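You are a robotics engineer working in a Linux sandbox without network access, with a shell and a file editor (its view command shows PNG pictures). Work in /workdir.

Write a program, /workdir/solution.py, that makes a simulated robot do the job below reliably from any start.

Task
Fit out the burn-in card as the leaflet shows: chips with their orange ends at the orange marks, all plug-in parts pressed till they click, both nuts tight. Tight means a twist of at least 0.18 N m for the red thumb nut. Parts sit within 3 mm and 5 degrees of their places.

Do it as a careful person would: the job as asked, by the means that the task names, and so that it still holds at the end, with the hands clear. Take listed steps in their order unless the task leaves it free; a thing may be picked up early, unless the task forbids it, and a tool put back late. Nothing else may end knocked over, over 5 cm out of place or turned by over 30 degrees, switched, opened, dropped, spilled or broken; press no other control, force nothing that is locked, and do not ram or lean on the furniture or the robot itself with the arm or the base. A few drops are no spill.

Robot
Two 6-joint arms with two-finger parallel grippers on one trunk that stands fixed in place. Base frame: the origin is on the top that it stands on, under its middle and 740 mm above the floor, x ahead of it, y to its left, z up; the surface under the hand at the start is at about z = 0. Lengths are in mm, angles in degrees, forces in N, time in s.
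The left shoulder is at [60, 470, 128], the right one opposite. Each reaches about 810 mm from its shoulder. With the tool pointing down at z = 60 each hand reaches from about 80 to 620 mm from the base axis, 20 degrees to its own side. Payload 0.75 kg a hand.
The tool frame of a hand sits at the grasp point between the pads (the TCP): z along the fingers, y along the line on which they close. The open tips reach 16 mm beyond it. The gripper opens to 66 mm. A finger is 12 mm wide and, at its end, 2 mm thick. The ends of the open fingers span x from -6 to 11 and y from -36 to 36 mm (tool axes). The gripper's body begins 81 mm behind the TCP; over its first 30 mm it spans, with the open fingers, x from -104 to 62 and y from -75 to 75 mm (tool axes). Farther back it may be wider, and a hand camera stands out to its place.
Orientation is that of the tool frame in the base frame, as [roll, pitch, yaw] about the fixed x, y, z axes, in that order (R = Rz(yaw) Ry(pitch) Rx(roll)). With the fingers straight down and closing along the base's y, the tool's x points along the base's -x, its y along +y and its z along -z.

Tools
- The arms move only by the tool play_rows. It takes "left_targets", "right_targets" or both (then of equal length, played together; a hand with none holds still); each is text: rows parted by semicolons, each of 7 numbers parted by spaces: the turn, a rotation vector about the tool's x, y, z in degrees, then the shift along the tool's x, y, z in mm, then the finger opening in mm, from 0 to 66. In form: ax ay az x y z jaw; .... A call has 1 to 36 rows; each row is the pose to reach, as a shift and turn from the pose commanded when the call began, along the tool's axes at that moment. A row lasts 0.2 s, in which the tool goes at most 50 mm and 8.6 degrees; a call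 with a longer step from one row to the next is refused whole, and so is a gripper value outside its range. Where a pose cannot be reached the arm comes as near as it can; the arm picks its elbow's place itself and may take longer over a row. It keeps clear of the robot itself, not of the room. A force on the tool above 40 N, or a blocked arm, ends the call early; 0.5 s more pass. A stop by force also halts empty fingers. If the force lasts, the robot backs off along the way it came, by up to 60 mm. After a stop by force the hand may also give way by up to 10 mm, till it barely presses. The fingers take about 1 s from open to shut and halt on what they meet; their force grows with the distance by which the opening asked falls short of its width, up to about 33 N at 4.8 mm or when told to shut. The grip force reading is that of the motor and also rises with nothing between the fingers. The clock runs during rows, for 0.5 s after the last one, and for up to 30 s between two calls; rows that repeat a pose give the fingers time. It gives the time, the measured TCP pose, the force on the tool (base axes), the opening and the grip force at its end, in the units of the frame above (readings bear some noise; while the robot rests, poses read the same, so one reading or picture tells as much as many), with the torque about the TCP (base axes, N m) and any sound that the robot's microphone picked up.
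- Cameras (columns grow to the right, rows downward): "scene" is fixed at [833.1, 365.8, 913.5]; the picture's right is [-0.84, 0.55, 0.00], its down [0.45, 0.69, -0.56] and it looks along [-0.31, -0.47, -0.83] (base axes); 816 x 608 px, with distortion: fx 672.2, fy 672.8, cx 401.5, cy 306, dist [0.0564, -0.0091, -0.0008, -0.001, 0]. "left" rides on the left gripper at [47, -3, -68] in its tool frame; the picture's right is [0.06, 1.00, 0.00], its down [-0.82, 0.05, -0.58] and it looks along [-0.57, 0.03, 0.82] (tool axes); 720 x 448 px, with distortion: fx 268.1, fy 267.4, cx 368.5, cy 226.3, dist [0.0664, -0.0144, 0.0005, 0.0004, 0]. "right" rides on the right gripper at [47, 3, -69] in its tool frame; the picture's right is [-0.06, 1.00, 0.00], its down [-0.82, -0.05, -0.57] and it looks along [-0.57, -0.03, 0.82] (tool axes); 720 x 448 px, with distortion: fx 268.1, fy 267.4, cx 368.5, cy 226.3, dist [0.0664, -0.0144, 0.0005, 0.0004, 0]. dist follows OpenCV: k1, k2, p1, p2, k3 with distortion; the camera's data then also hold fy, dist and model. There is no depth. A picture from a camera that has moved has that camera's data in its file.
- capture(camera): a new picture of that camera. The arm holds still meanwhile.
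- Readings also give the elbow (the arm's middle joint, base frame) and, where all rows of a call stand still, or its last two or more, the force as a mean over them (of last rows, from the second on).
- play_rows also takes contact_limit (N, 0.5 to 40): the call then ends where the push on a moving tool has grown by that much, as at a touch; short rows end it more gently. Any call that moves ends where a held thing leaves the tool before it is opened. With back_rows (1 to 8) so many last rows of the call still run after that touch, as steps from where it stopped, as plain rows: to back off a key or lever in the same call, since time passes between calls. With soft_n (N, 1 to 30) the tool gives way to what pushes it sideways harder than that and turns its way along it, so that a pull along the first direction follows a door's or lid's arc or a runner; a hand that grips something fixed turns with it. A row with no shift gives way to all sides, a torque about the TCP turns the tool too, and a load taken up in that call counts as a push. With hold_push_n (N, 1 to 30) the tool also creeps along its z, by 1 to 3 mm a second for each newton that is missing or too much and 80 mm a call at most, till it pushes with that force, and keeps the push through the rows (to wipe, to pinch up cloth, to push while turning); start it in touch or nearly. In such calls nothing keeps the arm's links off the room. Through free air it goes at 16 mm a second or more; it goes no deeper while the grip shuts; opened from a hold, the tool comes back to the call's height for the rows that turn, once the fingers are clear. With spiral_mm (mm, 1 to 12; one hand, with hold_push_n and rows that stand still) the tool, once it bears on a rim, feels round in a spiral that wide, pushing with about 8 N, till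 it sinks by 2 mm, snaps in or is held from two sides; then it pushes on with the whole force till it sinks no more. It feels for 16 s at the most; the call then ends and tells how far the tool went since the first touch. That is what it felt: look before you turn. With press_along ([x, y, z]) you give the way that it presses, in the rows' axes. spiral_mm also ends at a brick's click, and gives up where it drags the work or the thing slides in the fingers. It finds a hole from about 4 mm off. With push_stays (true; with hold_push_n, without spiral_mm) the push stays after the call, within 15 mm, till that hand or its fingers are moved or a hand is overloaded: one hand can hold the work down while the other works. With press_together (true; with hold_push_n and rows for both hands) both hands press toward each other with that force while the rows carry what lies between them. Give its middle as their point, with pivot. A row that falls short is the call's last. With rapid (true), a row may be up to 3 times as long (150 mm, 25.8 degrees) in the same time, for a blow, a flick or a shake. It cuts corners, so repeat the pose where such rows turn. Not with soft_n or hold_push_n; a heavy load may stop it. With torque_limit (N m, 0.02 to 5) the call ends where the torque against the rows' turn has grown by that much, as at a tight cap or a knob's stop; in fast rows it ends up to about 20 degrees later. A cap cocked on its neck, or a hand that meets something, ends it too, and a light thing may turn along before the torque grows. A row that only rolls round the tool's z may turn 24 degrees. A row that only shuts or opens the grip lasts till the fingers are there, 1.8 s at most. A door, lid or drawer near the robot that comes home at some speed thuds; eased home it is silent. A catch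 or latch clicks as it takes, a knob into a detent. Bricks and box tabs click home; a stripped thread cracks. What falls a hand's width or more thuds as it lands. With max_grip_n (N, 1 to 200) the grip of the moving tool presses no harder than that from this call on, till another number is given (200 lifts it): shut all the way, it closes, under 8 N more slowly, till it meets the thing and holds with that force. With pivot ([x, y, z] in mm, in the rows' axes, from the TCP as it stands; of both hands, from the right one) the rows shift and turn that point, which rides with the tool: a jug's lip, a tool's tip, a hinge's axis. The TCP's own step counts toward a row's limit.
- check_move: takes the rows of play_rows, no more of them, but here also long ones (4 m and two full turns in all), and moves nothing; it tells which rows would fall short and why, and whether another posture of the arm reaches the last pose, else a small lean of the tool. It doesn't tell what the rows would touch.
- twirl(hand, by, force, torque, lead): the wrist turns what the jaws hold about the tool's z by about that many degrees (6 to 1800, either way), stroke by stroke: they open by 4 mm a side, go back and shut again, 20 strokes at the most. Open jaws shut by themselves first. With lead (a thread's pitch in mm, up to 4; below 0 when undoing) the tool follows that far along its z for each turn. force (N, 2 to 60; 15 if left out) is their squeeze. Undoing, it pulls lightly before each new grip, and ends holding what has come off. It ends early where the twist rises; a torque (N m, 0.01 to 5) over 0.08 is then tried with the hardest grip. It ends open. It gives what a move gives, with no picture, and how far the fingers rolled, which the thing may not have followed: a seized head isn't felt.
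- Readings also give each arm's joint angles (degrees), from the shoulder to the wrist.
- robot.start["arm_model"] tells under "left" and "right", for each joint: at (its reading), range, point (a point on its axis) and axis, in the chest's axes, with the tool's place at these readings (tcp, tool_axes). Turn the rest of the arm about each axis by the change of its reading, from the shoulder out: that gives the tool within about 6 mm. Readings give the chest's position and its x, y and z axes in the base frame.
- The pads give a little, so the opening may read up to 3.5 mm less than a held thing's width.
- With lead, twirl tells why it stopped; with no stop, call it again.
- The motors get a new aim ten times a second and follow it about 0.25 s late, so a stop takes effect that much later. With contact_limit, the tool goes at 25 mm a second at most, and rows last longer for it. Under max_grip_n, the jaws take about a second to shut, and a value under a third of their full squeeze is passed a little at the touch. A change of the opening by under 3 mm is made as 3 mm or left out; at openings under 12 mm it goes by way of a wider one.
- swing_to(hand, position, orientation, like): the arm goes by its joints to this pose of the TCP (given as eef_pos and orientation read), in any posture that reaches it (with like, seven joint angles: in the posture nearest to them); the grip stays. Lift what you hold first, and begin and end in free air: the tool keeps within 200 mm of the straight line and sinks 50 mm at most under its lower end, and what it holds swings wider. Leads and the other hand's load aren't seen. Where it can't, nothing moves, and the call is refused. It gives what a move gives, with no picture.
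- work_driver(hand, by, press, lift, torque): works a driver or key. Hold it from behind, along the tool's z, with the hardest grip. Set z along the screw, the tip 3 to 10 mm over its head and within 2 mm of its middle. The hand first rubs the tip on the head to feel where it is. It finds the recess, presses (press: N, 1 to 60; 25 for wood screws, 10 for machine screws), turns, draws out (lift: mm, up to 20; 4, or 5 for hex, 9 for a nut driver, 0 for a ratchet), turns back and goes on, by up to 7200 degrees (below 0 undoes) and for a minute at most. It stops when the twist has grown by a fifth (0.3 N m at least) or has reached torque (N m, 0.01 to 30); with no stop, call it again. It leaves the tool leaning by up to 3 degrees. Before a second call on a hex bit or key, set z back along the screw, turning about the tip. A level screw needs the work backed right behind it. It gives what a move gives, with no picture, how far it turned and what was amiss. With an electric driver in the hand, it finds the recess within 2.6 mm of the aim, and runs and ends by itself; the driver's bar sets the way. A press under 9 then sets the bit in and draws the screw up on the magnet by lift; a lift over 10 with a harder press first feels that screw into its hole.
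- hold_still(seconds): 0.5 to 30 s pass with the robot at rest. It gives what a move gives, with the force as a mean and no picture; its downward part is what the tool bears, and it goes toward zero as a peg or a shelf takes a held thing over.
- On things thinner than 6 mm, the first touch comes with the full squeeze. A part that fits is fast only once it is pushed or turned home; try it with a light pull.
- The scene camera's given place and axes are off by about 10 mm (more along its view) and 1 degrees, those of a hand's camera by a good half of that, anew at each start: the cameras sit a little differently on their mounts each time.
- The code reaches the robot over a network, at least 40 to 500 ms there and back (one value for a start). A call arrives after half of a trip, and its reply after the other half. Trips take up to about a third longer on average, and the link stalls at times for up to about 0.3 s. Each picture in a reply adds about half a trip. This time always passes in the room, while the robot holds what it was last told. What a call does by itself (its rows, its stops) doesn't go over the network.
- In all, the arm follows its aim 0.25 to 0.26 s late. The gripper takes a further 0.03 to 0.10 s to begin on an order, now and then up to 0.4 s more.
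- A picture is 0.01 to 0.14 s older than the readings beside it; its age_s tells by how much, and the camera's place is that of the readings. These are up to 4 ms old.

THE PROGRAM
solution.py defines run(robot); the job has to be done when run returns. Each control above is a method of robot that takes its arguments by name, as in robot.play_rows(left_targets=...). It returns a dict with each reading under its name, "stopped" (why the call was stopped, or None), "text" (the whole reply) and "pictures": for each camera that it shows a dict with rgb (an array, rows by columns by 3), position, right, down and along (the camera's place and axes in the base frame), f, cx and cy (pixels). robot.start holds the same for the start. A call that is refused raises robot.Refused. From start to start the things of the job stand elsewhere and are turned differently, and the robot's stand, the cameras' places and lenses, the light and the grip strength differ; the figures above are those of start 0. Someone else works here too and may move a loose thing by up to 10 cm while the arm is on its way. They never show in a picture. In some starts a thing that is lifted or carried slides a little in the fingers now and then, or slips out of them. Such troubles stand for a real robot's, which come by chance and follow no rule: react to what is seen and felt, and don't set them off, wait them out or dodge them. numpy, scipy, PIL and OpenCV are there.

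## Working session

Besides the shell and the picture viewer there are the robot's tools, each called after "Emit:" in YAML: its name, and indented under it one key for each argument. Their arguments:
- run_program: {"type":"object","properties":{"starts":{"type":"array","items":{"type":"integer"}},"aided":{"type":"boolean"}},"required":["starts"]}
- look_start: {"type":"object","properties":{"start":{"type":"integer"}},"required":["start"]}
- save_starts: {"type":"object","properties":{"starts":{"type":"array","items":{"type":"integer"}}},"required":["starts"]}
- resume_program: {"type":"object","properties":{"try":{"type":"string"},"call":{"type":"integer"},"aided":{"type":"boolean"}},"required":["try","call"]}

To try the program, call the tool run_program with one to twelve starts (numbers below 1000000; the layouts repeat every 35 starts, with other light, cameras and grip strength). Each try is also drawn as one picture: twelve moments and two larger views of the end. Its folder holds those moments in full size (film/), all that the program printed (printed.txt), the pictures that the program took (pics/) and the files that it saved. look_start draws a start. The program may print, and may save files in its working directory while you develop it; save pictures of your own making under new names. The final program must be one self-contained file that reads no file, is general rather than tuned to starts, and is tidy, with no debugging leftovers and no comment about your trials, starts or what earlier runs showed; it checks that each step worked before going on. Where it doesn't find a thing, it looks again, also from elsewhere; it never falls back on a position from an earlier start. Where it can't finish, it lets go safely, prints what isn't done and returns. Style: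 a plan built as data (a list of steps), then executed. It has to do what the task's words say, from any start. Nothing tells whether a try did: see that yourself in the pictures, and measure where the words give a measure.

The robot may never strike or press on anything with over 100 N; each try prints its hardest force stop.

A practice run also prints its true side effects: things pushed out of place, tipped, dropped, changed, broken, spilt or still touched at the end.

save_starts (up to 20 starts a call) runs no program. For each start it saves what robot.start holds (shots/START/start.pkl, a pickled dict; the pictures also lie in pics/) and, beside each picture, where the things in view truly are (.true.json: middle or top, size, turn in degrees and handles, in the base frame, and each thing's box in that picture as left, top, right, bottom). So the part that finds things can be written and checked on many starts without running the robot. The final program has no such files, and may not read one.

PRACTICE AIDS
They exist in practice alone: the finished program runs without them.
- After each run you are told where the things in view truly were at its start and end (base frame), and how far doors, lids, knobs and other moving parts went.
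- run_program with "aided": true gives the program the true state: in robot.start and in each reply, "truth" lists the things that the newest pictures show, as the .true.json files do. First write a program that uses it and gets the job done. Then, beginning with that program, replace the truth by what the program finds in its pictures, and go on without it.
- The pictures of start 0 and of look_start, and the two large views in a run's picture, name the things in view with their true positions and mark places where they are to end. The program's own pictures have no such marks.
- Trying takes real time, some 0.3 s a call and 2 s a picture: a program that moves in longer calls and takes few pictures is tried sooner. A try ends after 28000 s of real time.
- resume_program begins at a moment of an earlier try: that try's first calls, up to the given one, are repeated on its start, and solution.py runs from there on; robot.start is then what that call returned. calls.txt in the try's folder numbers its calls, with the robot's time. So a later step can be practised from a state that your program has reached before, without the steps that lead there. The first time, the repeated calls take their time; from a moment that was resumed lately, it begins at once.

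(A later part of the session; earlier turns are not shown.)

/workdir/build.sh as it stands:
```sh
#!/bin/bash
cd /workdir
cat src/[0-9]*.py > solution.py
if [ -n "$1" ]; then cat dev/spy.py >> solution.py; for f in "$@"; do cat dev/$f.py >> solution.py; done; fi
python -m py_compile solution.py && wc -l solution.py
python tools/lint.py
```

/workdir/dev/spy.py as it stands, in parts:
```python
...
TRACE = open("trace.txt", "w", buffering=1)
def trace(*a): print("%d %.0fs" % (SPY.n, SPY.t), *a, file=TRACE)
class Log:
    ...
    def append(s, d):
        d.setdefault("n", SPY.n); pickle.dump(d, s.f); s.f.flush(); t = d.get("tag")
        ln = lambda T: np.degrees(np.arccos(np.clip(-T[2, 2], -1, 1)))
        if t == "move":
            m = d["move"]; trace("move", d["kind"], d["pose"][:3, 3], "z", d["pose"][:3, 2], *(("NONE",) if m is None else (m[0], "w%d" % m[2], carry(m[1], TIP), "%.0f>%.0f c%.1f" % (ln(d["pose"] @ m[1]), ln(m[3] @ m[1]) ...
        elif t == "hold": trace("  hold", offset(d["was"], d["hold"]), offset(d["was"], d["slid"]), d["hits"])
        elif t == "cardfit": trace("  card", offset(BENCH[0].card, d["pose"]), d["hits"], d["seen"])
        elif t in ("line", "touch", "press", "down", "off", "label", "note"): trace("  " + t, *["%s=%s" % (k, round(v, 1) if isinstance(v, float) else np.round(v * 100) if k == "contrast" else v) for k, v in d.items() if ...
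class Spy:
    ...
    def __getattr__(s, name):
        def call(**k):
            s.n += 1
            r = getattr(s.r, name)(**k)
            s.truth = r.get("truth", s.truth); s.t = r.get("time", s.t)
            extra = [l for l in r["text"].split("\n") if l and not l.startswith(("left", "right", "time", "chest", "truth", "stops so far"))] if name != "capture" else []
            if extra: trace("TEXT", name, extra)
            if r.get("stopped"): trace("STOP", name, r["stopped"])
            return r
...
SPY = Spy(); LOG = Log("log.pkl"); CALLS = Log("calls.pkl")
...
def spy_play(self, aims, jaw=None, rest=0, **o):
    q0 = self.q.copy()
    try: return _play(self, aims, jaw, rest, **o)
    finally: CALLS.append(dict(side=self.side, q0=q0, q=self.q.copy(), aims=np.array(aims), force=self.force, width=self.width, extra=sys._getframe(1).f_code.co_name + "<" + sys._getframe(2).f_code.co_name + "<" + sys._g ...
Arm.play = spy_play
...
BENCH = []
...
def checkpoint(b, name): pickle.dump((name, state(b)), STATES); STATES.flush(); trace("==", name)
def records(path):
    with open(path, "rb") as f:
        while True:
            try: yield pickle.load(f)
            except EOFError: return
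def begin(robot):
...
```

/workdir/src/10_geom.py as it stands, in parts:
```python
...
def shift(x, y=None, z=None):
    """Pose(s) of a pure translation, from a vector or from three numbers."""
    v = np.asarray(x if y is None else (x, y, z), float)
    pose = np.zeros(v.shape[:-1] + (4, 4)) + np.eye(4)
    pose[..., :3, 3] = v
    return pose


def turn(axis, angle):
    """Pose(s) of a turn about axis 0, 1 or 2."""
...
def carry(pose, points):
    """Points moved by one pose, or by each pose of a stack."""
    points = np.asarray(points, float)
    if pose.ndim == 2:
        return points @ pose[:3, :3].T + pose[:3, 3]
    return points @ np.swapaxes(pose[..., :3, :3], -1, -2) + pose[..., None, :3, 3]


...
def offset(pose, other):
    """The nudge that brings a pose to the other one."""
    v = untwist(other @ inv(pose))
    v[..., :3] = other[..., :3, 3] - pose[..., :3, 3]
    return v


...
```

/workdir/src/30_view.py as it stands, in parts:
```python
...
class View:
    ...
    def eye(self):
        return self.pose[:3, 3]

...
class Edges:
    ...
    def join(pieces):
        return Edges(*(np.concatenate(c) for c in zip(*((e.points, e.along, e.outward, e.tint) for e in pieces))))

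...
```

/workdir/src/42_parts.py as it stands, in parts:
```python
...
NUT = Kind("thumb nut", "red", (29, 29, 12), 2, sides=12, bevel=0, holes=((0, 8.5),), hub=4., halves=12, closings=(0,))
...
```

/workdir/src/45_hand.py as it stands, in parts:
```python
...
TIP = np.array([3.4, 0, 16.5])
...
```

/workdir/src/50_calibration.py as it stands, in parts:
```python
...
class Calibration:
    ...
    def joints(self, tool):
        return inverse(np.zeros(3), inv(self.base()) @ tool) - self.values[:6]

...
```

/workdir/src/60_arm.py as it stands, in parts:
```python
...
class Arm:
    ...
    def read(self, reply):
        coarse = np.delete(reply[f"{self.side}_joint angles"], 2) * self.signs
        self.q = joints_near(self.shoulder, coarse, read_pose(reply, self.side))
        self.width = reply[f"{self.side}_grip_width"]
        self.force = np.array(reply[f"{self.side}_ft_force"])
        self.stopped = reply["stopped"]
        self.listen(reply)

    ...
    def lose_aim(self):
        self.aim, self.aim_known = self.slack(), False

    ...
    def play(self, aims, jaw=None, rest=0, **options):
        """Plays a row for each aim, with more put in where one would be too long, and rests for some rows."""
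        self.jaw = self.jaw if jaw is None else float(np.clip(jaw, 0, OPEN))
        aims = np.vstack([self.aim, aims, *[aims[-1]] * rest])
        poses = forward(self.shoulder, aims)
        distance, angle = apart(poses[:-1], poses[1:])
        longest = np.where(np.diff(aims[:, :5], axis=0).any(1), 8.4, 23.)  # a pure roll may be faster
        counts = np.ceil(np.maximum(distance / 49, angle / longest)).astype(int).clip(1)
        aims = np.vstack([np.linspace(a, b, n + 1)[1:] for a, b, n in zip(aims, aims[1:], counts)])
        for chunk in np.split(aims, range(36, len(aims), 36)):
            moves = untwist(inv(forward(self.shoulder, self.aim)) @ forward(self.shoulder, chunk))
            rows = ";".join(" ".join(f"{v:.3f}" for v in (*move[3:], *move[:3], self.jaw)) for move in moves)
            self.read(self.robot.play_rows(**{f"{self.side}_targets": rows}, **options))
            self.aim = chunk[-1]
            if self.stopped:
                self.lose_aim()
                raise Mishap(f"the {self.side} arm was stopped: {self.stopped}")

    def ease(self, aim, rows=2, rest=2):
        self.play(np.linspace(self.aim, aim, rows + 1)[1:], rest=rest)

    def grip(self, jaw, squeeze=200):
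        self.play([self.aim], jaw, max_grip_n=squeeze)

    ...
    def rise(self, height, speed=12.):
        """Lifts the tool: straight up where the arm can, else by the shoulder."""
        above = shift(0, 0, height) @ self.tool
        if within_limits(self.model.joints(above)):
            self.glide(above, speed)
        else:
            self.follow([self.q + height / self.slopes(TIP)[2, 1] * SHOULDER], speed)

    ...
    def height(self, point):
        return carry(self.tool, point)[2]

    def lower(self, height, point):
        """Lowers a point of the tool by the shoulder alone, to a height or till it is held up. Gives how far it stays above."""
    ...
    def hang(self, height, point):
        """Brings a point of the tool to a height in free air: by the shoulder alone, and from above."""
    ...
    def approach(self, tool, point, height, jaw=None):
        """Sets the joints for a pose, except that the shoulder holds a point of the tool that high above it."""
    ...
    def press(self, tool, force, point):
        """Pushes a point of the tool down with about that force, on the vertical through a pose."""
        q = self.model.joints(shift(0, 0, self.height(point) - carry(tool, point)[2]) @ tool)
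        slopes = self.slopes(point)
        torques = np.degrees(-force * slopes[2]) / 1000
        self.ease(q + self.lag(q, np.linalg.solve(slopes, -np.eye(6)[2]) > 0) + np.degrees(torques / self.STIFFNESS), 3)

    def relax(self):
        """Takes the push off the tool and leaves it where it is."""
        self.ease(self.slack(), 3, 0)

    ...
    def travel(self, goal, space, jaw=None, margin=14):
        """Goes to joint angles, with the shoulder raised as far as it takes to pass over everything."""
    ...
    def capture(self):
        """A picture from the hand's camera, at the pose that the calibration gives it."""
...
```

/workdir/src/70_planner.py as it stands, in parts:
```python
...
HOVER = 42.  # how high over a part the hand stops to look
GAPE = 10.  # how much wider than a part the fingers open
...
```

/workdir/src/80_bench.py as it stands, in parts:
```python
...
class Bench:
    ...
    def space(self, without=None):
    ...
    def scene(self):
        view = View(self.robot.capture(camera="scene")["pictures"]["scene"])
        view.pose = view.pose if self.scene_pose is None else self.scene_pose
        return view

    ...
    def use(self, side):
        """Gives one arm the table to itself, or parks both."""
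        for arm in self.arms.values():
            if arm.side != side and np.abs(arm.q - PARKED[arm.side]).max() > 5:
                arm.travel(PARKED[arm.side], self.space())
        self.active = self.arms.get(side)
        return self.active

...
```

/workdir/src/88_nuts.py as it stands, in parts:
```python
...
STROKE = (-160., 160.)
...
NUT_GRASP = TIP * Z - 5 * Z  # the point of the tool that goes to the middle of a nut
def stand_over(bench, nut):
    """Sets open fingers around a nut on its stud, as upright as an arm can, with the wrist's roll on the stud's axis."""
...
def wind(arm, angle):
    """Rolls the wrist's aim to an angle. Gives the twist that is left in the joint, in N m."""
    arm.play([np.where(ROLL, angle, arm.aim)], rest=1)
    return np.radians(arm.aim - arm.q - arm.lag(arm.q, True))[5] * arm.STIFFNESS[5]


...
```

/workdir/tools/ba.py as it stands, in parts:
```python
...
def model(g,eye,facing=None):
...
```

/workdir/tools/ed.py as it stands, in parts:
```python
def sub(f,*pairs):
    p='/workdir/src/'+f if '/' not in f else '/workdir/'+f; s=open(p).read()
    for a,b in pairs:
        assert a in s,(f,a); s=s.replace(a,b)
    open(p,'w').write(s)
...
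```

```bash
cd /workdir; cat tools/cl.py tools/lib.py src/50_calibration.py; python tools/cl.py 013_start1 1162 1172; python tools/cl.py 013_start1 1184 1187
```

```text
from lib import *
# cl.py RUN a b
prev=None
for d in log(sys.argv[1],'calls'):
    if int(sys.argv[2])<=d['n']<=int(sys.argv[3]):
        A=d['aims']; f=lambda v:' '.join('%6.2f'%x if abs(x)>.005 else '     .' for x in v)
        da=A[-1]-prev['aims'][-1] if prev is not None and prev['side']==d['side'] else A[-1]*np.nan
        print(d['n'],'%-14s'%d['extra'].split('<')[1][:14],len(A),'da',f(da),'|dq',f(d['q']-d['q0']),'|lag',f(A[-1]-d['q']),'| tip',np.round(carry(d['tool'],TIP),1))
    prev=d
import glob,pickle,json,sys,os,time
LOG=[]
for _f in sorted(glob.glob('/workdir/src/[0-9]*.py')): exec(compile(open(_f).read(),_f,'exec'))
np.set_printoptions(precision=2,suppress=True,linewidth=200)
def shot(i): return pickle.load(open(f'/workdir/shots/{i}/start.pkl','rb'))
def truth(i):
    seen={}
    for c in ['scene','left','right']:
        for th in json.load(open(f'/workdir/shots/{i}/pics/000_{c}.true.json'))['things']: seen[(th['name'],tuple(th['centre']))]=th
    return list(seen.values())
def save(name,im): cv2.imwrite('/workdir/view/'+name+'.png',np.ascontiguousarray(im[:,:,::-1]))
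def tile(T,n):
    T=list(T)
    while len(T)%n: T.append(T[0]*0)
    return np.vstack([np.hstack(T[i:i+n]) for i in range(0,len(T),n)])
def dots(im,uv,col=(255,0,0),s=1,r=1):
    for u in np.reshape(uv,(-1,2)):
        if np.abs(u).max()<3000: cv2.circle(im,(int(((u[0]+.5)*s-.5)*16),int(((u[1]+.5)*s-.5)*16)),int(16*r),col,-1,cv2.LINE_AA,4)
    return im
def reading(r,side):
    T=shift(r[side+'_eef_pos']); T[:3,:3]=Rotation.from_euler('xyz',r[side+'_orientation'],degrees=True).as_matrix(); return T
SH={'left':np.array([60,470,128.]),'right':np.array([60,-470,128.])}
def logview(d):
    v=View(dict(rgb=cv2.imdecode(d['jpg'],1),right=X,down=Y,along=Z,position=X,f=d['focal'][0],fy=d['focal'][1],cx=d['centre'][0],cy=d['centre'][1],dist=d['dist'])); v.pose=d['pose'].copy(); v.free=cv2.imdecode(d['free'],0); return v
def records(path):
    with open(path,'rb') as f:
        while True:
            try: yield pickle.load(f)
            except EOFError: return
def log(run,name='log'):
    L=list(records(f'/workdir/runs/{run}/{name}.pkl')); return L[0] if isinstance(L[0],list) else L


# ---------------------------------------------------------------- calibration


class Calibration:
    """How an arm and its camera truly stand: joint offsets, camera mount and base, six numbers each."""
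    SPREAD = np.array([.01, 3, 3, 3, 3, 3, 6, 6, 6, .6, .6, .6, 25, 25, 5, .5, .5, 2])
    SCATTER = np.diag([.3, .3, .3, .06, .06, .06]) ** 2

    def __init__(self, shoulder, mount):
        self.shoulder, self.given_mount = shoulder, mount
        self.values = np.zeros(18)
        self.card_sights, self.finger_sights = [], []

    def base(self, values=None):
        return shift(self.shoulder) @ twist((self.values if values is None else values)[12:])

    def mount(self, values=None):
        return self.given_mount @ twist((self.values if values is None else values)[6:12])

    def frames(self, q):
        base = self.base()
        return [base @ pose for pose in joint_frames(np.zeros(3), q + self.values[:6])]

    def tool(self, q, values=None):
        values = self.values if values is None else values
        return self.base(values) @ forward(np.zeros(3), q + values[:6])

    def joints(self, tool):
        return inverse(np.zeros(3), inv(self.base()) @ tool) - self.values[:6]

    @staticmethod
    def sight(view, fit, scatter):
        """A fit as seen from the camera, with the weights of its errors."""
        weights = np.linalg.inv(np.linalg.cholesky(np.linalg.inv(fit.information + 1e-4 * np.eye(6)) + scatter))
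        return inv(view.pose) @ fit.pose, weights

    def add_card(self, q, view, fit, card):
        self.card_sights.append((q, card, *self.sight(view, fit, self.SCATTER)))
        self.solve()

    def add_fingers(self, view, fit):
        self.finger_sights.append(self.sight(view, fit, self.SCATTER))
        self.solve()

    def solve(self):
        cards = [np.array(column) for column in zip(*self.card_sights)]
        fingers = [np.array(column) for column in zip(*self.finger_sights)]

        def misfits(values):
            out = [values / self.SPREAD]
            if cards:
                q, card, seen, weights = cards
                out.append(weights @ offset(card, self.tool(q, values) @ self.mount(values) @ seen)[..., None])
            if fingers:
                seen, weights = fingers
                out.append(weights @ untwist(self.mount(values) @ seen)[..., None])
            return np.concatenate([part.ravel() for part in out])

        self.values = least_squares(misfits, self.values, loss="soft_l1", f_scale=2., max_nfev=20).x
1162 step           2 da      .      .      .      .   0.10      . |dq   0.01      .   0.03   0.01  -0.03  -0.02 |lag  -0.05  -0.70  -0.35   0.41   0.18  -0.17 | tip [ 459.1 -112.3   53.1]
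1163 step           3 da      .   0.97      .      .      .      . |dq  -0.01   0.29      .  -0.04   0.20   0.03 |lag  -0.04  -0.03  -0.35   0.45  -0.02  -0.20 | tip [ 458.1 -112.7   50.1]
1164 press          3 da  -0.19   0.84   1.29  -5.29   0.32  -0.10 |dq   0.69  -0.15  -0.10  -2.69  -0.47   0.46 |lag  -0.92   0.96   1.04  -2.15   0.77  -0.76 | tip [ 457.3 -113.4   47.9]
1166 press          3 da   0.63   0.28   0.30  -4.31  -0.15   0.50 |dq   1.09  -0.30  -0.29  -3.72  -0.60   1.86 |lag  -1.34   1.58   1.58  -2.74   1.18  -2.13 | tip [ 456.5 -113.2   47.2]
1167 press          3 da  -0.01   0.53   0.39  -1.02   0.37  -0.02 |dq   0.10  -0.04   0.01  -0.43  -0.11   0.10 |lag  -1.45   2.15   1.96  -3.34   1.66  -2.25 | tip [ 456.6 -113.4   46.9]
1168 press          3 da  -0.01   0.38   0.28  -1.18   0.19  -0.01 |dq   0.09   0.03  -0.08  -0.63   0.04   0.04 |lag  -1.56   2.49   2.32  -3.88   1.81  -2.30 | tip [ 456.6 -114.    46.1]
1169 press          3 da  -0.01   0.42   0.31  -1.06   0.13  -0.06 |dq   0.15  -0.09   0.11  -0.91  -0.19   0.04 |lag  -1.72   3.00   2.51  -4.02   2.12  -2.40 | tip [ 456.6 -115.2   45.1]
1170 relax          3 da   1.66  -4.20  -2.85   4.30  -2.10   2.23 |dq   0.05  -0.02  -0.11  -0.18   0.15   0.12 |lag  -0.11  -1.19  -0.23   0.45  -0.12  -0.29 | tip [ 456.4 -115.1   45.6]
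1171 let_go         1 da      .      .      .      .      .      . |dq  -0.08      .  -0.01   0.06   0.24  -0.11 |lag  -0.03  -1.18  -0.22   0.39  -0.37  -0.18 | tip [ 456.1 -115.7   45.6]
1172 glide          6 da   0.02  -3.48  -3.52  -2.42   5.37   3.68 |dq   0.05  -2.85  -2.72  -2.56   4.75   3.76 |lag  -0.06  -1.81  -1.03   0.54   0.25  -0.27 | tip [ 455.8 -117.    82.3]
1184 step           3 da      .   0.64      .      .      .      . |dq   0.02   0.18   0.52  -0.02  -0.64   0.06 |lag  -0.17  -0.24  -0.79   0.33   0.40  -0.22 | tip [ 459.3 -113.7   58.4]
1185 step           3 da      .   0.22      .      .      .      . |dq  -0.01   0.04  -0.01   0.03   0.01  -0.12 |lag  -0.16  -0.06  -0.78   0.30   0.39  -0.10 | tip [ 459.3 -113.7   58.1]
1186 press          3 da  -0.13   0.98   1.90  -2.77   0.45  -0.16 |dq   0.27   0.07  -0.11  -1.44   0.24   0.02 |lag  -0.56   0.86   1.24  -1.03   0.61  -0.28 | tip [ 459.5 -115.5   56.9]
1187 relax          3 da   0.48  -2.16  -1.58   1.32  -0.67   0.13 |dq   0.07  -0.06  -0.10  -0.27   0.24   0.15 |lag  -0.15  -1.24  -0.25   0.56  -0.30  -0.29 | tip [ 459.3 -115.8   57.6]
```

```bash
cd /workdir; cat tools/ed.py; python - <<'E'
import sys; sys.path.insert(0,'tools')
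from ed import *
sub('src/60_arm.py','''        longest = np.where(np.diff(aims[:, :5], axis=0).any(1), 8.4, 23.)  # a pure roll may be faster
        counts = np.ceil(np.maximum(distance / 49, angle / longest)).astype(int).clip(1)
''','''        steps = np.abs(np.diff(aims, axis=0))
        turning = np.where(steps[:, :5].any(1), angle / 8.4, steps[:, 5] / 23)  # a pure roll may be faster
        counts = np.ceil(np.maximum(distance / 49, turning)).astype(int).clip(1)
''')
sub('dev/spy.py','''s.truth = r.get("truth", s.truth); s.t''','''s.last = r; s.truth = r.get("truth", s.truth); s.t''')
sub('dev/spy.py','''force=self.force, width''','''force=self.force, torque=SPY.last.get(self.side + "_wrist_torque"), width''')
E
cat > dev/n1.py <<'E'
def nut_truth(nut):
    c = [t for t in SPY.truth or [] if "nut" in t["name"] and np.linalg.norm(np.subtract(t["centre"], nut.pose[:3, 3])[:2]) < 30]
    return [{k: v for k, v in t.items() if k not in ("name", "box", "size")} for t in c]
def tz(arm): return round(float(np.dot(SPY.last[arm.side + "_wrist_torque"], arm.tool[:3, 2])), 2)
def run(robot):
    bench = begin(robot)
    try:
        for name, squeeze in (("S1", 4), ("S2", 7)):
            nut = next(p for p in bench.parts if p.site == name)
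            nut.pose = shift(0, 0, -3) @ nut.pose
            arm = stand_over(bench, nut); floor = 78.
            arm.capture(); trace(nut_truth(nut))
            for stroke in range(8):
                arm.grip(0, squeeze); width = arm.width
                arm.lower(max(arm.height(NUT_GRASP) - 1.1, floor), NUT_GRASP)
                tw = [(round(wind(arm, angle), 2), tz(arm), arm.width) for angle in np.linspace(*STROKE, 7)[1:]]
                arm.grip(NUT.size[0] + GAPE - 2)
                wind(arm, STROKE[0]); arm.capture()
                trace("stroke", stroke, [tuple(map(float, t)) for t in tw], width, offset(nut.pose, arm.tool @ shift(NUT_GRASP))[:3], nut_truth(nut))
            checkpoint(bench, "down " + name)
            arm.grip(0)
            for k in range(40):
                before = arm.q[5]
                left = wind(arm, arm.aim[5] + 2)
                trace("tighten %.2f q %.2f tw %.3f" % (arm.q[5] - before, arm.q[5], left), tz(arm), arm.width)
                if left > (.5 if name == "S2" else 3): break
            arm.relax(); arm.grip(NUT.size[0] + GAPE - 2); arm.capture(); trace(nut_truth(nut))
            arm.rise(HOVER, 8)
        checkpoint(bench, "nuts done")
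        arm = bench.use("right")
        for spot, lean, azimuth in (((400, -390), 0, 0), ((400, -390), 30, 14), ((400, -390), 25, 104), ((443, -330), 25, -60)):
            spot = (443, -330)
            tool = shift(*spot, 0) @ turn(2, azimuth + 180) @ turn(1, 180 + lean) @ shift(-TIP)
            arm.travel(arm.model.joints(shift(0, 0, 45) @ tool), bench.space(), 0.)
            arm.approach(tool, TIP, 6); arm.lower(-4, TIP)
            trace("== press", lean, azimuth, arm.q, carry(arm.tool, TIP))
            contact = arm.tool
            for f in (5, 10, 15, 20, 15, 10, 15):
                arm.press(contact, f, TIP); arm.play([arm.aim], rest=3)
            aim = arm.aim.copy()
            for j, d in ((0, 1.5), (3, 3), (4, 1.5), (2, .5), (1, .7)):
                for s in (1, 0, -1, 0):
                    arm.ease(aim + s * d * np.eye(6)[j], 2, 4)
            arm.relax(); arm.rise(HOVER, 8)
    except Exception:
        traceback.print_exc(file=TRACE); print(traceback.format_exc()[-300:])
E
echo "013_start0 979" > resume.txt; ./build.sh n1; python - <<'E'
import sys; sys.path.insert(0,'/workdir/tools')
from lib import *
for n,s in records('/workdir/runs/013_start0/states.pkl'):
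    if s['n']==979:
        for p in s['parts']: print(p[0],p[1][:3,3],p[3])
        print(s['bench']['trays'],s['bench']['fixtures'])
E
```

```text
def sub(f,*pairs):
    p='/workdir/src/'+f if '/' not in f else '/workdir/'+f; s=open(p).read()
    for a,b in pairs:
        assert a in s,(f,a); s=s.replace(a,b)
    open(p,'w').write(s)
def between(f,a,b,new):
    p='/workdir/src/'+f if '/' not in f else '/workdir/'+f; s=open(p).read(); i=s.index(a); j=len(s) if b is None else s.index(b,i+1)
    open(p,'w').write(s[:i]+new+s[j:])
2367 solution.py
undefined {} attrs {'ravel': 664}
unused []
red load module [ 365.62 -499.06   17.84] None
yellow load module [ 400.52 -438.29   22.78] None
blue load module [ 281.12 -395.73    9.46] None
shorting plug [614.26 215.8   13.36] None
shorting plug [617.77 162.3   14.24] None
fuse holder [432.23 124.94  14.05] None
relay [615.92  30.33  22.92] None
fuse holder [448.88 224.46  13.89] None
white load module [ 278.49 -476.36    9.53] None
chip [ 413.03 -238.55   30.6 ] U1
chip [ 413.53 -188.55   30.6 ] U2
chip [ 414.02 -138.55   30.6 ] U3
chip [414.52 -88.56  30.6 ] U4
heat sink [ 412.37 -238.68   47.38] the top of U1
heat sink [ 412.95 -188.8    48.26] the top of U2
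heat sink [ 413.42 -138.8    47.63] the top of U3
heat sink [414.36 -88.49  47.25] the top of U4
thumb nut [ 412.03 -281.85   89.03] S1
thumb nut [414.75 -45.77  88.42] S2
[(array([[ -1.  ,  -0.01,   0.  , 490.4 ],
       [  0.01,  -1.  ,   0.  , 142.3 ],
       [  0.  ,   0.  ,   1.  ,   0.  ],
       [  0.  ,   0.  ,   0.  ,   1.  ]]), (300.0, 282.0)), (array([[  -1.  ,   -0.01,    0.  ,  486.64],
       [   0.01,   -1.  ,    0.  , -463.73],
       [   0.  ,    0.  ,    1.  ,    0.  ],
       [   0.  ,    0.  ,    0.  ,    1.  ]]), (300.0, 272.0))] [array([[386.22,  13.74,  15.37],
       [389.35, 275.71,  13.13],
       [369.36, 275.95,  12.65],
       [366.23,  13.97,  14.89],
       [386.46,  13.65,   5.37],
       [389.59, 275.62,   3.14],
       [369.6 , 275.86,   2.65],
       [366.47,  13.89,   4.89],
       [373.81, 210.31,   3.33],
       [373.81, 210.31,   3.33],
       [383.81, 210.19,   3.57],
       [383.81, 210.19,   3.57],
       [372.25,  79.32,   4.45],
       [372.25,  79.32,   4.45],
       [382.24,  79.2 ,   4.69],
       [382.24,  79.2 ,   4.69]])]Traceback (most recent call last):
  File "<stdin>", line 3, in <module>
  File "/workdir/tools/ed.py", line 3, in sub
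    for a,b in pairs:
        ^^^
ValueError: too many values to unpack (expected 2)
```

```bash
cd /workdir; python - <<'E'
import sys; sys.path.insert(0,'tools')
from ed import *
sub('src/60_arm.py',('''        longest = np.where(np.diff(aims[:, :5], axis=0).any(1), 8.4, 23.)  # a pure roll may be faster
        counts = np.ceil(np.maximum(distance / 49, angle / longest)).astype(int).clip(1)
''','''        steps = np.abs(np.diff(aims, axis=0))
        turning = np.where(steps[:, :5].any(1), angle / 8.4, steps[:, 5] / 23)  # a pure roll may be faster
        counts = np.ceil(np.maximum(distance / 49, turning)).astype(int).clip(1)
'''))
sub('dev/spy.py',('''s.truth = r.get("truth", s.truth); s.t''','''s.last = r; s.truth = r.get("truth", s.truth); s.t'''),('''force=self.force, width''','''force=self.force, torque=SPY.last.get(self.side + "_wrist_torque"), width'''))
sub('dev/n1.py',('''        for spot, lean, azimuth in (((400, -390), 0, 0), ((400, -390), 30, 14), ((400, -390), 25, 104), ((443, -330), 25, -60)):
            spot = (443, -330)
            tool = shift(*spot, 0) @ turn(2, azimuth + 180) @ turn(1, 180 + lean) @ shift(-TIP)''','''        for lean, azimuth in ((0, 60), (25, 60), (25, 15), (25, 105)):
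            tool = shift(280, -20, 0) @ turn(2, azimuth) @ turn(1, 180 - lean) @ shift(-TIP)'''))
E
./build.sh n1
```

```text
2367 solution.py
undefined {} attrs {'ravel': 664}
unused []
```

Emit:
resume_program:
  try: "013_start0"
  call: 979
  aided: true

```text
start 0: the program ran to its end; ended at 1818 s after 2 calls; force stops 0; side effects: none; picture: runs/016_start0/film.png
truly, at the start (base frame, mm): burn-in card middle [475.0, -170.0, 46.0], turned 90.0 degrees; heat sink middle [517.0, -514.0, 22.0], turned -102.0 degrees; heat sink middle [612.0, -567.0, 22.0], turned -171.0 degrees; heat sink middle [643.0, -434.0, 25.0], turned 76.0 degrees; heat sink middle [496.0, -366.0, 22.0], turned -97.0 degrees; clamp bar middle [380.0, 140.0, 21.0], turned 90.0 degrees; chip carrier middle [430.0, -514.0, 16.0], turned 126.0 degrees; chip carrier middle [608.0, -504.0, 16.0], turned 175.0 degrees; chip carrier middle [558.0, -456.0, 16.0], turned -65.0 degrees; chip carrier middle [590.0, -375.0, 16.0], turned -26.0 degrees; yellow load module middle [410.0, -445.0, 22.0], turned 90.0 degrees; red load module middle [376.0, -506.0, 17.0], turned -20.0 degrees; white load module middle [288.0, -483.0, 9.0], turned -158.0 degrees; blue load module middle [290.0, -403.0, 9.0], turned 105.0 degrees; orange fuse holder middle [451.0, 219.0, 15.0], turned 166.0 degrees; orange fuse holder middle [435.0, 119.0, 15.0], turned -63.0 degrees
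truly, at the end (base frame, mm): burn-in card middle [474.0, -170.0, 46.0], turned 90.0 degrees; heat sink middle [419.0, -146.0, 48.0], turned -90.0 degrees; heat sink middle [419.0, -95.0, 48.0], turned -89.0 degrees; heat sink middle [419.0, -196.0, 48.0], turned -90.0 degrees; heat sink middle [419.0, -246.0, 48.0], turned -90.0 degrees; clamp bar middle [420.0, -171.0, 67.0], turned 90.0 degrees; chip carrier middle [419.0, -95.0, 32.0], turned 90.0 degrees; chip carrier middle [419.0, -245.0, 32.0], turned 90.0 degrees; yellow load module middle [410.0, -445.0, 22.0], turned 90.0 degrees; red load module middle [376.0, -506.0, 17.0], turned -36.0 degrees; white load module middle [288.0, -483.0, 9.0], turned -158.0 degrees; blue load module middle [290.0, -403.0, 9.0], turned 105.0 degrees; orange fuse holder middle [451.0, 219.0, 15.0], turned 166.0 degrees; orange fuse holder middle [435.0, 119.0, 15.0], turned -63.0 degrees; black shorting plug middle [621.0, 158.0, 15.0], turned 134.0 degrees; black shorting plug middle [616.0, 212.0, 15.0], turned 129.0 degrees
 path)]), 45., jaw)
    ~~~~~~~~~~~^^^^^^^^^^^^^^^^^^^^^^^^^^^^^^^^^^^^^^^^^^^^^^^^^^^^^^^^^^^^^^^^^^^^^^^^^^^^^^^^^^^^^^^^
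  File "solution.py", line 850, in follow
    raise Mishap(f"the {self.side} arm did not get where it was sent")
<run_path>.Mishap: the right arm did not get where it was sent
```

```bash
cd /workdir; cat runs/016_start0/trace.txt | tail -20; head -3 runs/013_start0/calls.txt | cut -c1-200; grep -n "" runs/013_start0/calls.txt | sed -n '966,982p' | cut -c1-120; tail -2 runs/013_start0/calls.txt | cut -c1-100
```

```text
Traceback (most recent call last):
  File "solution.py", line 2333, in run
    arm = stand_over(bench, nut); floor = 78.
  File "solution.py", line 2089, in stand_over
    arm.travel(q - 5 * SHOULDER, bench.space(), OPEN)
    ~~~~~~~~~~^^^^^^^^^^^^^^^^^^^^^^^^^^^^^^^^^^^^^^^
  File "solution.py", line 963, in travel
    self.follow(np.vstack([np.linspace(a, b, 4)[1:] for a, b in zip([self.q, *path], path)]), 45., jaw)
    ~~~~~~~~~~~^^^^^^^^^^^^^^^^^^^^^^^^^^^^^^^^^^^^^^^^^^^^^^^^^^^^^^^^^^^^^^^^^^^^^^^^^^^^^^^^^^^^^^^^
  File "solution.py", line 850, in follow
    raise Mishap(f"the {self.side} arm did not get where it was sent")
<run_path>.Mishap: the right arm did not get where it was sent
1 1.0 s swing_to
2 5.3 s play_rows
3 6.4 s swing_to
966:966 1784.5 s capture
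967:967 1788.8 s play_rows
968:968 1789.3 s capture
969:969 1794.0 s play_rows
970:970 1797.7 s play_rows
971:971 1798.0 s capture
972:972 1801.2 s play_rows
973:973 1801.5 s capture
974:974 1808.3 s play_rows
975:975 1808.7 s capture
976:976 1810.4 s play_rows
977:977 1812.2 s play_rows
978:978 1813.8 s play_rows
979:979 1815.4 s play_rows
980:980 1817.0 s play_rows
981:981 1818.6 s play_rows
982:982 1820.2 s play_rows
1661 3075.3 s play_rows
1662 3080.3 s play_rows
```

```bash
cd /workdir; python - <<'E'
import sys; sys.path.insert(0,'tools')
from ed import *
sub('dev/spy.py',('''            s.n += 1
            r = getattr(s.r, name)(**k)
''','''            r = getattr(s.r, name)(**k)
            s.n += 1
'''))
sub('dev/n1.py',('''    try:
        for name, squeeze''','''    try:
        arm = bench.arms["right"]; arm.read(robot.start); arm.lose_aim(); arm.jaw = arm.width; arm.rise(40)
        for name, squeeze'''))
E
./build.sh n1
```

```text
2368 solution.py
undefined {} attrs {'ravel': 664}
unused []
```

Emit:
resume_program:
  try: "013_start0"
  call: 979
  aided: true

```text
start 0: the program ran to its end; ended at 1903 s after 52 calls; force stops 0; side effects: w burn nut0 is still touched; picture: runs/017_start0/film.png
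truly, at the start (base frame, mm): burn-in card middle [475.0, -170.0, 46.0], turned 90.0 degrees; heat sink middle [517.0, -514.0, 22.0], turned -102.0 degrees; heat sink middle [612.0, -567.0, 22.0], turned -171.0 degrees; heat sink middle [643.0, -434.0, 25.0], turned 76.0 degrees; heat sink middle [496.0, -366.0, 22.0], turned -97.0 degrees; clamp bar middle [380.0, 140.0, 21.0], turned 90.0 degrees; chip carrier middle [430.0, -514.0, 16.0], turned 126.0 degrees; chip carrier middle [608.0, -504.0, 16.0], turned 175.0 degrees; chip carrier middle [558.0, -456.0, 16.0], turned -65.0 degrees; chip carrier middle [590.0, -375.0, 16.0], turned -26.0 degrees; yellow load module middle [410.0, -445.0, 22.0], turned 90.0 degrees; red load module middle [376.0, -506.0, 17.0], turned -20.0 degrees; white load module middle [288.0, -483.0, 9.0], turned -158.0 degrees; blue load module middle [290.0, -403.0, 9.0], turned 105.0 degrees; orange fuse holder middle [451.0, 219.0, 15.0], turned 166.0 degrees; orange fuse holder middle [435.0, 119.0, 15.0], turned -63.0 degrees
truly, at the end (base frame, mm): burn-in card middle [474.0, -170.0, 46.0], turned 90.0 degrees; heat sink middle [419.0, -146.0, 48.0], turned -90.0 degrees; heat sink middle [419.0, -95.0, 48.0], turned -89.0 degrees; heat sink middle [419.0, -196.0, 48.0], turned -90.0 degrees; heat sink middle [419.0, -245.0, 48.0], turned -90.0 degrees; clamp bar middle [420.0, -171.0, 68.0], turned 90.0 degrees; yellow load module middle [410.0, -445.0, 22.0], turned 90.0 degrees; red load module middle [376.0, -506.0, 17.0], turned -36.0 degrees; blue load module middle [290.0, -403.0, 9.0], turned 105.0 degrees; orange fuse holder middle [451.0, 219.0, 15.0], turned 166.0 degrees; orange fuse holder middle [435.0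, 119.0, 15.0], turned -63.0 degrees; black shorting plug middle [621.0, 158.0, 15.0], turned 134.0 degrees; black shorting plug middle [616.0, 212.0, 15.0], turned 129.0 degrees; grey relay middle [618.0, 26.0, 19.0], turned -169.0 degrees; red thumb nut middle [419.0, -288.0, 79.0], turned -98.0 degrees; red thumb nut middle [419.0, -52.0, 83.0], turned 46.0 degrees
       ~~~~~^^^^^^^^^^^^^^^^^^^^^^^^^^^^
  File "solution.py", line 819, in play
    raise Mishap(f"the {self.side} arm was stopped: {self.stopped}")
<run_path>.Mishap: the right arm was stopped: stopped in row 4 (right hand): the held thing left the tool; the commanded pose is now the measured one
```

```bash
cd /workdir; cat runs/017_start0/trace.txt | cut -c1-330; python tools/cl.py 017_start0 1000 1031 | cut -c1-200
```

```text
984 1822s   card [-1.2 -0.   0.   0.1  0.3  0.2] 46 59
984 1822s   note what=stance side=right q=[  26.5   13.    98.6    0.6   68.8 -160. ] lean=0.0
992 1834s [{'centre': [419.0, -288.0, 83.0], 'yaw': -67.0, 'tilt': 0, 'foot_top_z': [75.0, 91.0]}]
1003 1853s stroke 0 [(0.06, -0.1, 27.4), (0.03, -0.03, 27.4), (0.06, -0.03, 27.4), (0.06, -0.06, 27.4), (0.08, -0.06, 27.4), (0.06, -0.09, 27.4)] 27.7 [ 1.   0.3 -2.2] [{'centre': [419.0, -288.0, 82.0], 'yaw': -21.0, 'tilt': 0, 'foot_top_z': [74.0, 90.0]}]
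1014 1873s stroke 1 [(0.07, -0.06, 27.6), (-0.02, -0.02, 27.6), (0.11, -0.04, 27.6), (0.05, -0.03, 27.6), (0.05, -0.02, 27.6), (0.03, -0.04, 27.6)] 27.9 [ 0.3  0.2 -5.3] [{'centre': [419.0, -288.0, 81.0], 'yaw': 25.0, 'tilt': 0, 'foot_top_z': [73.0, 89.0]}]
1025 1892s stroke 2 [(0.08, -0.1, 27.4), (0.0, -0.07, 27.4), (0.01, -0.01, 27.4), (0.03, -0.03, 27.6), (0.04, -0.03, 27.6), (0.04, -0.02, 27.6)] 27.6 [-0.  -0.3 -7.4] [{'centre': [419.0, -288.0, 80.0], 'yaw': 70.0, 'tilt': 0, 'foot_top_z': [72.0, 88.0]}]
1031 1903s TEXT play_rows ['stopped in row 4 (right hand): the held thing left the tool; the commanded pose is now the measured one']
1031 1903s STOP play_rows stopped in row 4 (right hand): the held thing left the tool; the commanded pose is now the measured one
Traceback (most recent call last):
  File "solution.py", line 2339, in run
    tw = [(round(wind(arm, angle), 2), tz(arm), arm.width) for angle in np.linspace(*STROKE, 7)[1:]]
                 ~~~~^^^^^^^^^^^^
  File "solution.py", line 2100, in wind
    arm.play([np.where(ROLL, angle, arm.aim)], rest=1)
    ~~~~~~~~^^^^^^^^^^^^^^^^^^^^^^^^^^^^^^^^^^^^^^^^^^
  File "solution.py", line 2277, in spy_play
    try: return _play(self, aims, jaw, rest, **o)
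                ~~~~~^^^^^^^^^^^^^^^^^^^^^^^^^^^^
  File "solution.py", line 819, in play
    raise Mishap(f"the {self.side} arm was stopped: {self.stopped}")
<run_path>.Mishap: the right arm was stopped: stopped in row 4 (right hand): the held thing left the tool; the commanded pose is now the measured one
1000 run            1 da      .      .      .      .      .  53.33 |dq   0.01   0.09  -0.07  -0.24  -0.12  53.41 |lag  -0.09  -0.36  -0.34   0.06   0.22   0.52 | tip [ 414.6 -278.2   79.5]
1001 run            1 da      .      .      .      .      .      . |dq  -0.06  -0.01   0.04   0.24  -0.05   0.05 |lag  -0.03  -0.35  -0.38  -0.18   0.26   0.47 | tip [ 414.4 -277.8   79.4]
1002 run            1 da      .      .      .      .      . -320.00 |dq      .   0.06  -0.03  -0.30   0.05 -319.49 |lag  -0.03  -0.41  -0.35   0.12   0.21  -0.04 | tip [ 415.7 -280.9   79.1]
1004 run            1 da      .      .      .      .      .      . |dq   0.15  -0.08   0.09  -0.21   0.25   0.14 |lag  -0.01  -0.40  -0.39   0.15   0.02  -0.03 | tip [ 415.  -281.6   79. ]
1005 step           3 da      .   0.30      .      .      .      . |dq  -0.02   0.05  -0.07   0.03   0.10  -0.03 |lag   0.01  -0.15  -0.31   0.11  -0.09  -0.01 | tip [ 415.  -281.6   79. ]
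1006 run            1 da      .      .      .      .      .  53.33 |dq  -0.04   0.02   0.05  -0.05  -0.08  52.77 |lag   0.05  -0.17  -0.37   0.16      .   0.56 | tip [ 414.  -284.8   78.6]
1007 run            1 da      .      .      .      .      .  53.33 |dq  -0.02   0.04  -0.01  -0.03   0.20  53.80 |lag   0.07  -0.21  -0.36   0.19  -0.21   0.09 | tip [ 410.5 -286.1   78.4]
1008 run            1 da      .      .      .      .      .  53.33 |dq   0.04  -0.01   0.08   0.20  -0.06  52.67 |lag   0.03  -0.20  -0.43  -0.01  -0.15   0.75 | tip [ 407.5 -283.5   78.1]
1009 run            1 da      .      .      .      .      .  53.33 |dq   0.06   0.08  -0.03   0.02  -0.06  53.63 |lag  -0.03  -0.27  -0.40  -0.03  -0.08   0.45 | tip [ 407.7 -279.8   77.7]
1010 run            1 da      .      .      .      .      .  53.33 |dq   0.03   0.03  -0.01   0.02  -0.16  53.32 |lag  -0.06  -0.31  -0.39  -0.05   0.07   0.46 | tip [ 410.6 -277.5   77.5]
1011 run            1 da      .      .      .      .      .  53.33 |dq  -0.01   0.01  -0.01  -0.12  -0.13  53.44 |lag  -0.04  -0.32  -0.37   0.07   0.20   0.36 | tip [ 414.3 -278.7   77.5]
1012 run            1 da      .      .      .      .      .      . |dq  -0.01  -0.02   0.03      .  -0.01  -0.01 |lag  -0.04  -0.30  -0.41   0.07   0.21   0.37 | tip [ 414.2 -278.8   77.5]
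1013 run            1 da      .      .      .      .      . -320.00 |dq  -0.07   0.24  -0.02   0.12      . -319.82 |lag   0.03  -0.54  -0.39  -0.06   0.21   0.18 | tip [ 415.1 -281.1   75.9]
1015 run            1 da      .      .      .      .      .      . |dq   0.09  -0.04   0.04  -0.16   0.06   0.13 |lag   0.07  -0.56  -0.38   0.04   0.19   0.08 | tip [ 415.3 -281.6   75.8]
1016 step           3 da      .   0.46      .      .      .      . |dq   0.01   0.01  -0.01   0.01      .   0.10 |lag   0.06  -0.11  -0.37   0.03   0.19  -0.02 | tip [ 415.3 -281.5   75.8]
1017 run            1 da      .      .      .      .      .  53.33 |dq      .   0.09   0.06  -0.02  -0.01  52.70 |lag   0.06  -0.19  -0.43   0.05   0.19   0.61 | tip [ 413.8 -284.5   74.9]
1018 run            1 da      .      .      .      .      .  53.33 |dq   0.02   0.05  -0.01  -0.05   0.14  53.76 |lag   0.04  -0.25  -0.42   0.09   0.06   0.19 | tip [ 410.4 -285.5   74.7]
1019 run            1 da      .      .      .      .      .  53.33 |dq   0.01  -0.03   0.04   0.01  -0.01  53.30 |lag   0.03  -0.22  -0.46   0.08   0.07   0.22 | tip [ 407.8 -283.6   74.7]
1020 run            1 da      .      .      .      .      .  53.33 |dq   0.06   0.02   0.02   0.01  -0.03  53.24 |lag  -0.03  -0.23  -0.48   0.07   0.10   0.32 | tip [ 407.7 -280.2   74.4]
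1021 run            1 da      .      .      .      .      .  53.33 |dq   0.06   0.05  -0.06   0.02  -0.09  53.27 |lag  -0.09  -0.28  -0.42   0.05   0.19   0.39 | tip [ 410.6 -277.7   74.3]
1022 run            1 da      .      .      .      .      .  53.33 |dq  -0.08   0.05  -0.05   0.04  -0.03  53.32 |lag  -0.02  -0.33  -0.37   0.02   0.22   0.40 | tip [ 414.  -278.9   74.2]
1023 run            1 da      .      .      .      .      .      . |dq   0.02   0.03  -0.02   0.10   0.02   0.08 |lag  -0.03  -0.36  -0.35  -0.09   0.20   0.32 | tip [ 413.7 -278.5   74. ]
1024 run            1 da      .      .      .      .      . -320.00 |dq  -0.01  -0.01   0.08  -0.31   0.10 -319.51 |lag  -0.02  -0.35  -0.43   0.22   0.10  -0.17 | tip [ 414.5 -282.    73.7]
1026 run            1 da      .      .      .      .      .      . |dq   0.11  -0.07   0.11  -0.08   0.07   0.16 |lag   0.02  -0.39  -0.42   0.09   0.08  -0.18 | tip [ 414.4 -281.9   73.5]
1027 step           3 da      .   0.22      .      .      .      . |dq   0.06   0.03  -0.04  -0.10   0.04  -0.01 |lag  -0.04  -0.20  -0.38   0.19   0.03  -0.17 | tip [ 414.4 -281.8   73.5]
1028 run            1 da      .      .      .      .      .  53.33 |dq   0.01  -0.01   0.06   0.06  -0.10  52.78 |lag  -0.05  -0.18  -0.44   0.13   0.13   0.38 | tip [ 413.2 -284.4   73.4]
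1029 run            1 da      .      .      .      .      .  53.33 |dq  -0.02   0.08  -0.06   0.08  -0.04  53.07 |lag  -0.03  -0.26  -0.38   0.05   0.17   0.65 | tip [ 410.5 -284.8   73.2]
1030 run            1 da      .      .      .      .      .  53.33 |dq  -0.02   0.06  -0.03  -0.06   0.08  53.00 |lag      .  -0.33  -0.36   0.11   0.08   0.98 | tip [ 408.1 -283.4   72.9]
1031 run            1 da      .      .      .      .      .  53.33 |dq   0.06   0.04  -0.02   0.09   0.05  54.10 |lag  -0.06  -0.37  -0.34   0.02   0.04   0.21 | tip [ 407.8 -279.7   72.7]
```

```bash
cd /workdir; python - <<'E'
s=open('dev/n1.py').read()
i=s.index('def run(robot)'); j=s.index('        checkpoint(bench, "nuts done")')
s=s[:i]+'''def bar_truth(): return [(t["centre"], t["tilt"], t["foot_top_z"]) for t in SPY.truth or [] if "bar" in t["name"]]
def look(arm, nut):
    arm.capture(); t = nut_truth(nut); BENCH[0].scene(); trace("   ", t, bar_truth()); return t[0]["foot_top_z"][0] if t else 0
def creep(arm, limit, step, count):
    out = []
    try:
        for k in range(count):
            left = wind(arm, arm.aim[5] + step); out.append("%.1f:%.2f/%.2f" % (arm.q[5], left, -tz(arm)))
            if left > limit: break
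    except Mishap as m: trace(m)
    trace("creep", " ".join(out)); arm.relax(); arm.grip(NUT.size[0] + GAPE - 2)
def run(robot):
    bench = begin(robot)
    try:
        arm = bench.arms["right"]; arm.read(robot.start); arm.lose_aim(); arm.jaw = arm.width; arm.rise(40)
        nuts = {name: next(p for p in bench.parts if p.site == name) for name in ("S1", "S2")}
        for name, nut in nuts.items():
            nut.pose = shift(0, 0, 83 - nut.pose[2, 3]) @ nut.pose
            arm = stand_over(bench, nut)
            while look(arm, nut) > 73:
                arm.grip(0, 4)
                try: wind(arm, STROKE[1])
                except Mishap as m: trace(m)
                arm.grip(NUT.size[0] + GAPE - 2)
                wind(arm, STROKE[0]); trace("tip", carry(arm.tool, TIP * Z))
                if arm.height(TIP) < 76: arm.hang(78, TIP)
            arm.rise(HOVER, 8)
        checkpoint(bench, "near")
        for name, limit, step, count in (("S1", .2, 8, 38), ("S2", .2, 8, 38), ("S1", .35, 3, 40), ("S2", .35, 3, 40), ("S1", 3, 4, 40)):
            trace("=", name); nut = nuts[name]; arm = stand_over(bench, nut); look(arm, nut)
            arm.grip(0); creep(arm, limit, step, count); look(arm, nut)
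            arm.rise(HOVER, 8)
'''+s[j:]
open('dev/n1.py','w').write(s)
E
./build.sh n1
```

```text
2375 solution.py
undefined {} attrs {'ravel': 664}
unused []
```

Emit:
resume_program:
  try: "013_start0"
  call: 979
  aided: true

```text
start 0: the program ran to its end; ended at 2149 s after 237 calls; force stops 0; side effects: none; picture: runs/018_start0/film.png
truly, at the start (base frame, mm): burn-in card middle [475.0, -170.0, 46.0], turned 90.0 degrees; heat sink middle [517.0, -514.0, 22.0], turned -102.0 degrees; heat sink middle [612.0, -567.0, 22.0], turned -171.0 degrees; heat sink middle [643.0, -434.0, 25.0], turned 76.0 degrees; heat sink middle [496.0, -366.0, 22.0], turned -97.0 degrees; clamp bar middle [380.0, 140.0, 21.0], turned 90.0 degrees; chip carrier middle [430.0, -514.0, 16.0], turned 126.0 degrees; chip carrier middle [608.0, -504.0, 16.0], turned 175.0 degrees; chip carrier middle [558.0, -456.0, 16.0], turned -65.0 degrees; chip carrier middle [590.0, -375.0, 16.0], turned -26.0 degrees; yellow load module middle [410.0, -445.0, 22.0], turned 90.0 degrees; red load module middle [376.0, -506.0, 17.0], turned -20.0 degrees; white load module middle [288.0, -483.0, 9.0], turned -158.0 degrees; blue load module middle [290.0, -403.0, 9.0], turned 105.0 degrees; orange fuse holder middle [451.0, 219.0, 15.0], turned 166.0 degrees; orange fuse holder middle [435.0, 119.0, 15.0], turned -63.0 degrees
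truly, at the end (base frame, mm): burn-in card middle [474.0, -170.0, 46.0], turned 90.0 degrees; heat sink middle [419.0, -146.0, 48.0], turned -90.0 degrees; heat sink middle [419.0, -95.0, 48.0], turned -89.0 degrees; heat sink middle [419.0, -196.0, 48.0], turned -90.0 degrees; heat sink middle [419.0, -245.0, 48.0], turned -90.0 degrees; clamp bar middle [420.0, -171.0, 67.0], turned 90.0 degrees; yellow load module middle [410.0, -445.0, 22.0], turned 90.0 degrees; red load module middle [376.0, -506.0, 17.0], turned -36.0 degrees; white load module middle [288.0, -483.0, 9.0], turned -158.0 degrees; blue load module middle [290.0, -403.0, 9.0], turned 105.0 degrees; orange fuse holder middle [451.0, 219.0, 15.0], turned 166.0 degrees; orange fuse holder middle [435.0, 119.0, 15.0], turned -63.0 degrees; black shorting plug middle [621.0, 158.0, 15.0], turned 134.0 degrees; black shorting plug middle [616.0, 212.0, 15.0], turned 129.0 degrees; grey relay middle [618.0, 26.0, 19.0], turned -169.0 degrees; red thumb nut middle [419.0, -288.0, 79.0], turned -39.0 degrees
nut = nuts[name]; arm = stand_over(bench, nut); look(arm, nut)
                                              ~~~~~~~~~~^^^^^^^^^^^^
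  File "solution.py", line 2094, in stand_over
    raise Mishap("the fingers met something beside the nut")
<run_path>.Mishap: the fingers met something beside the nut
```

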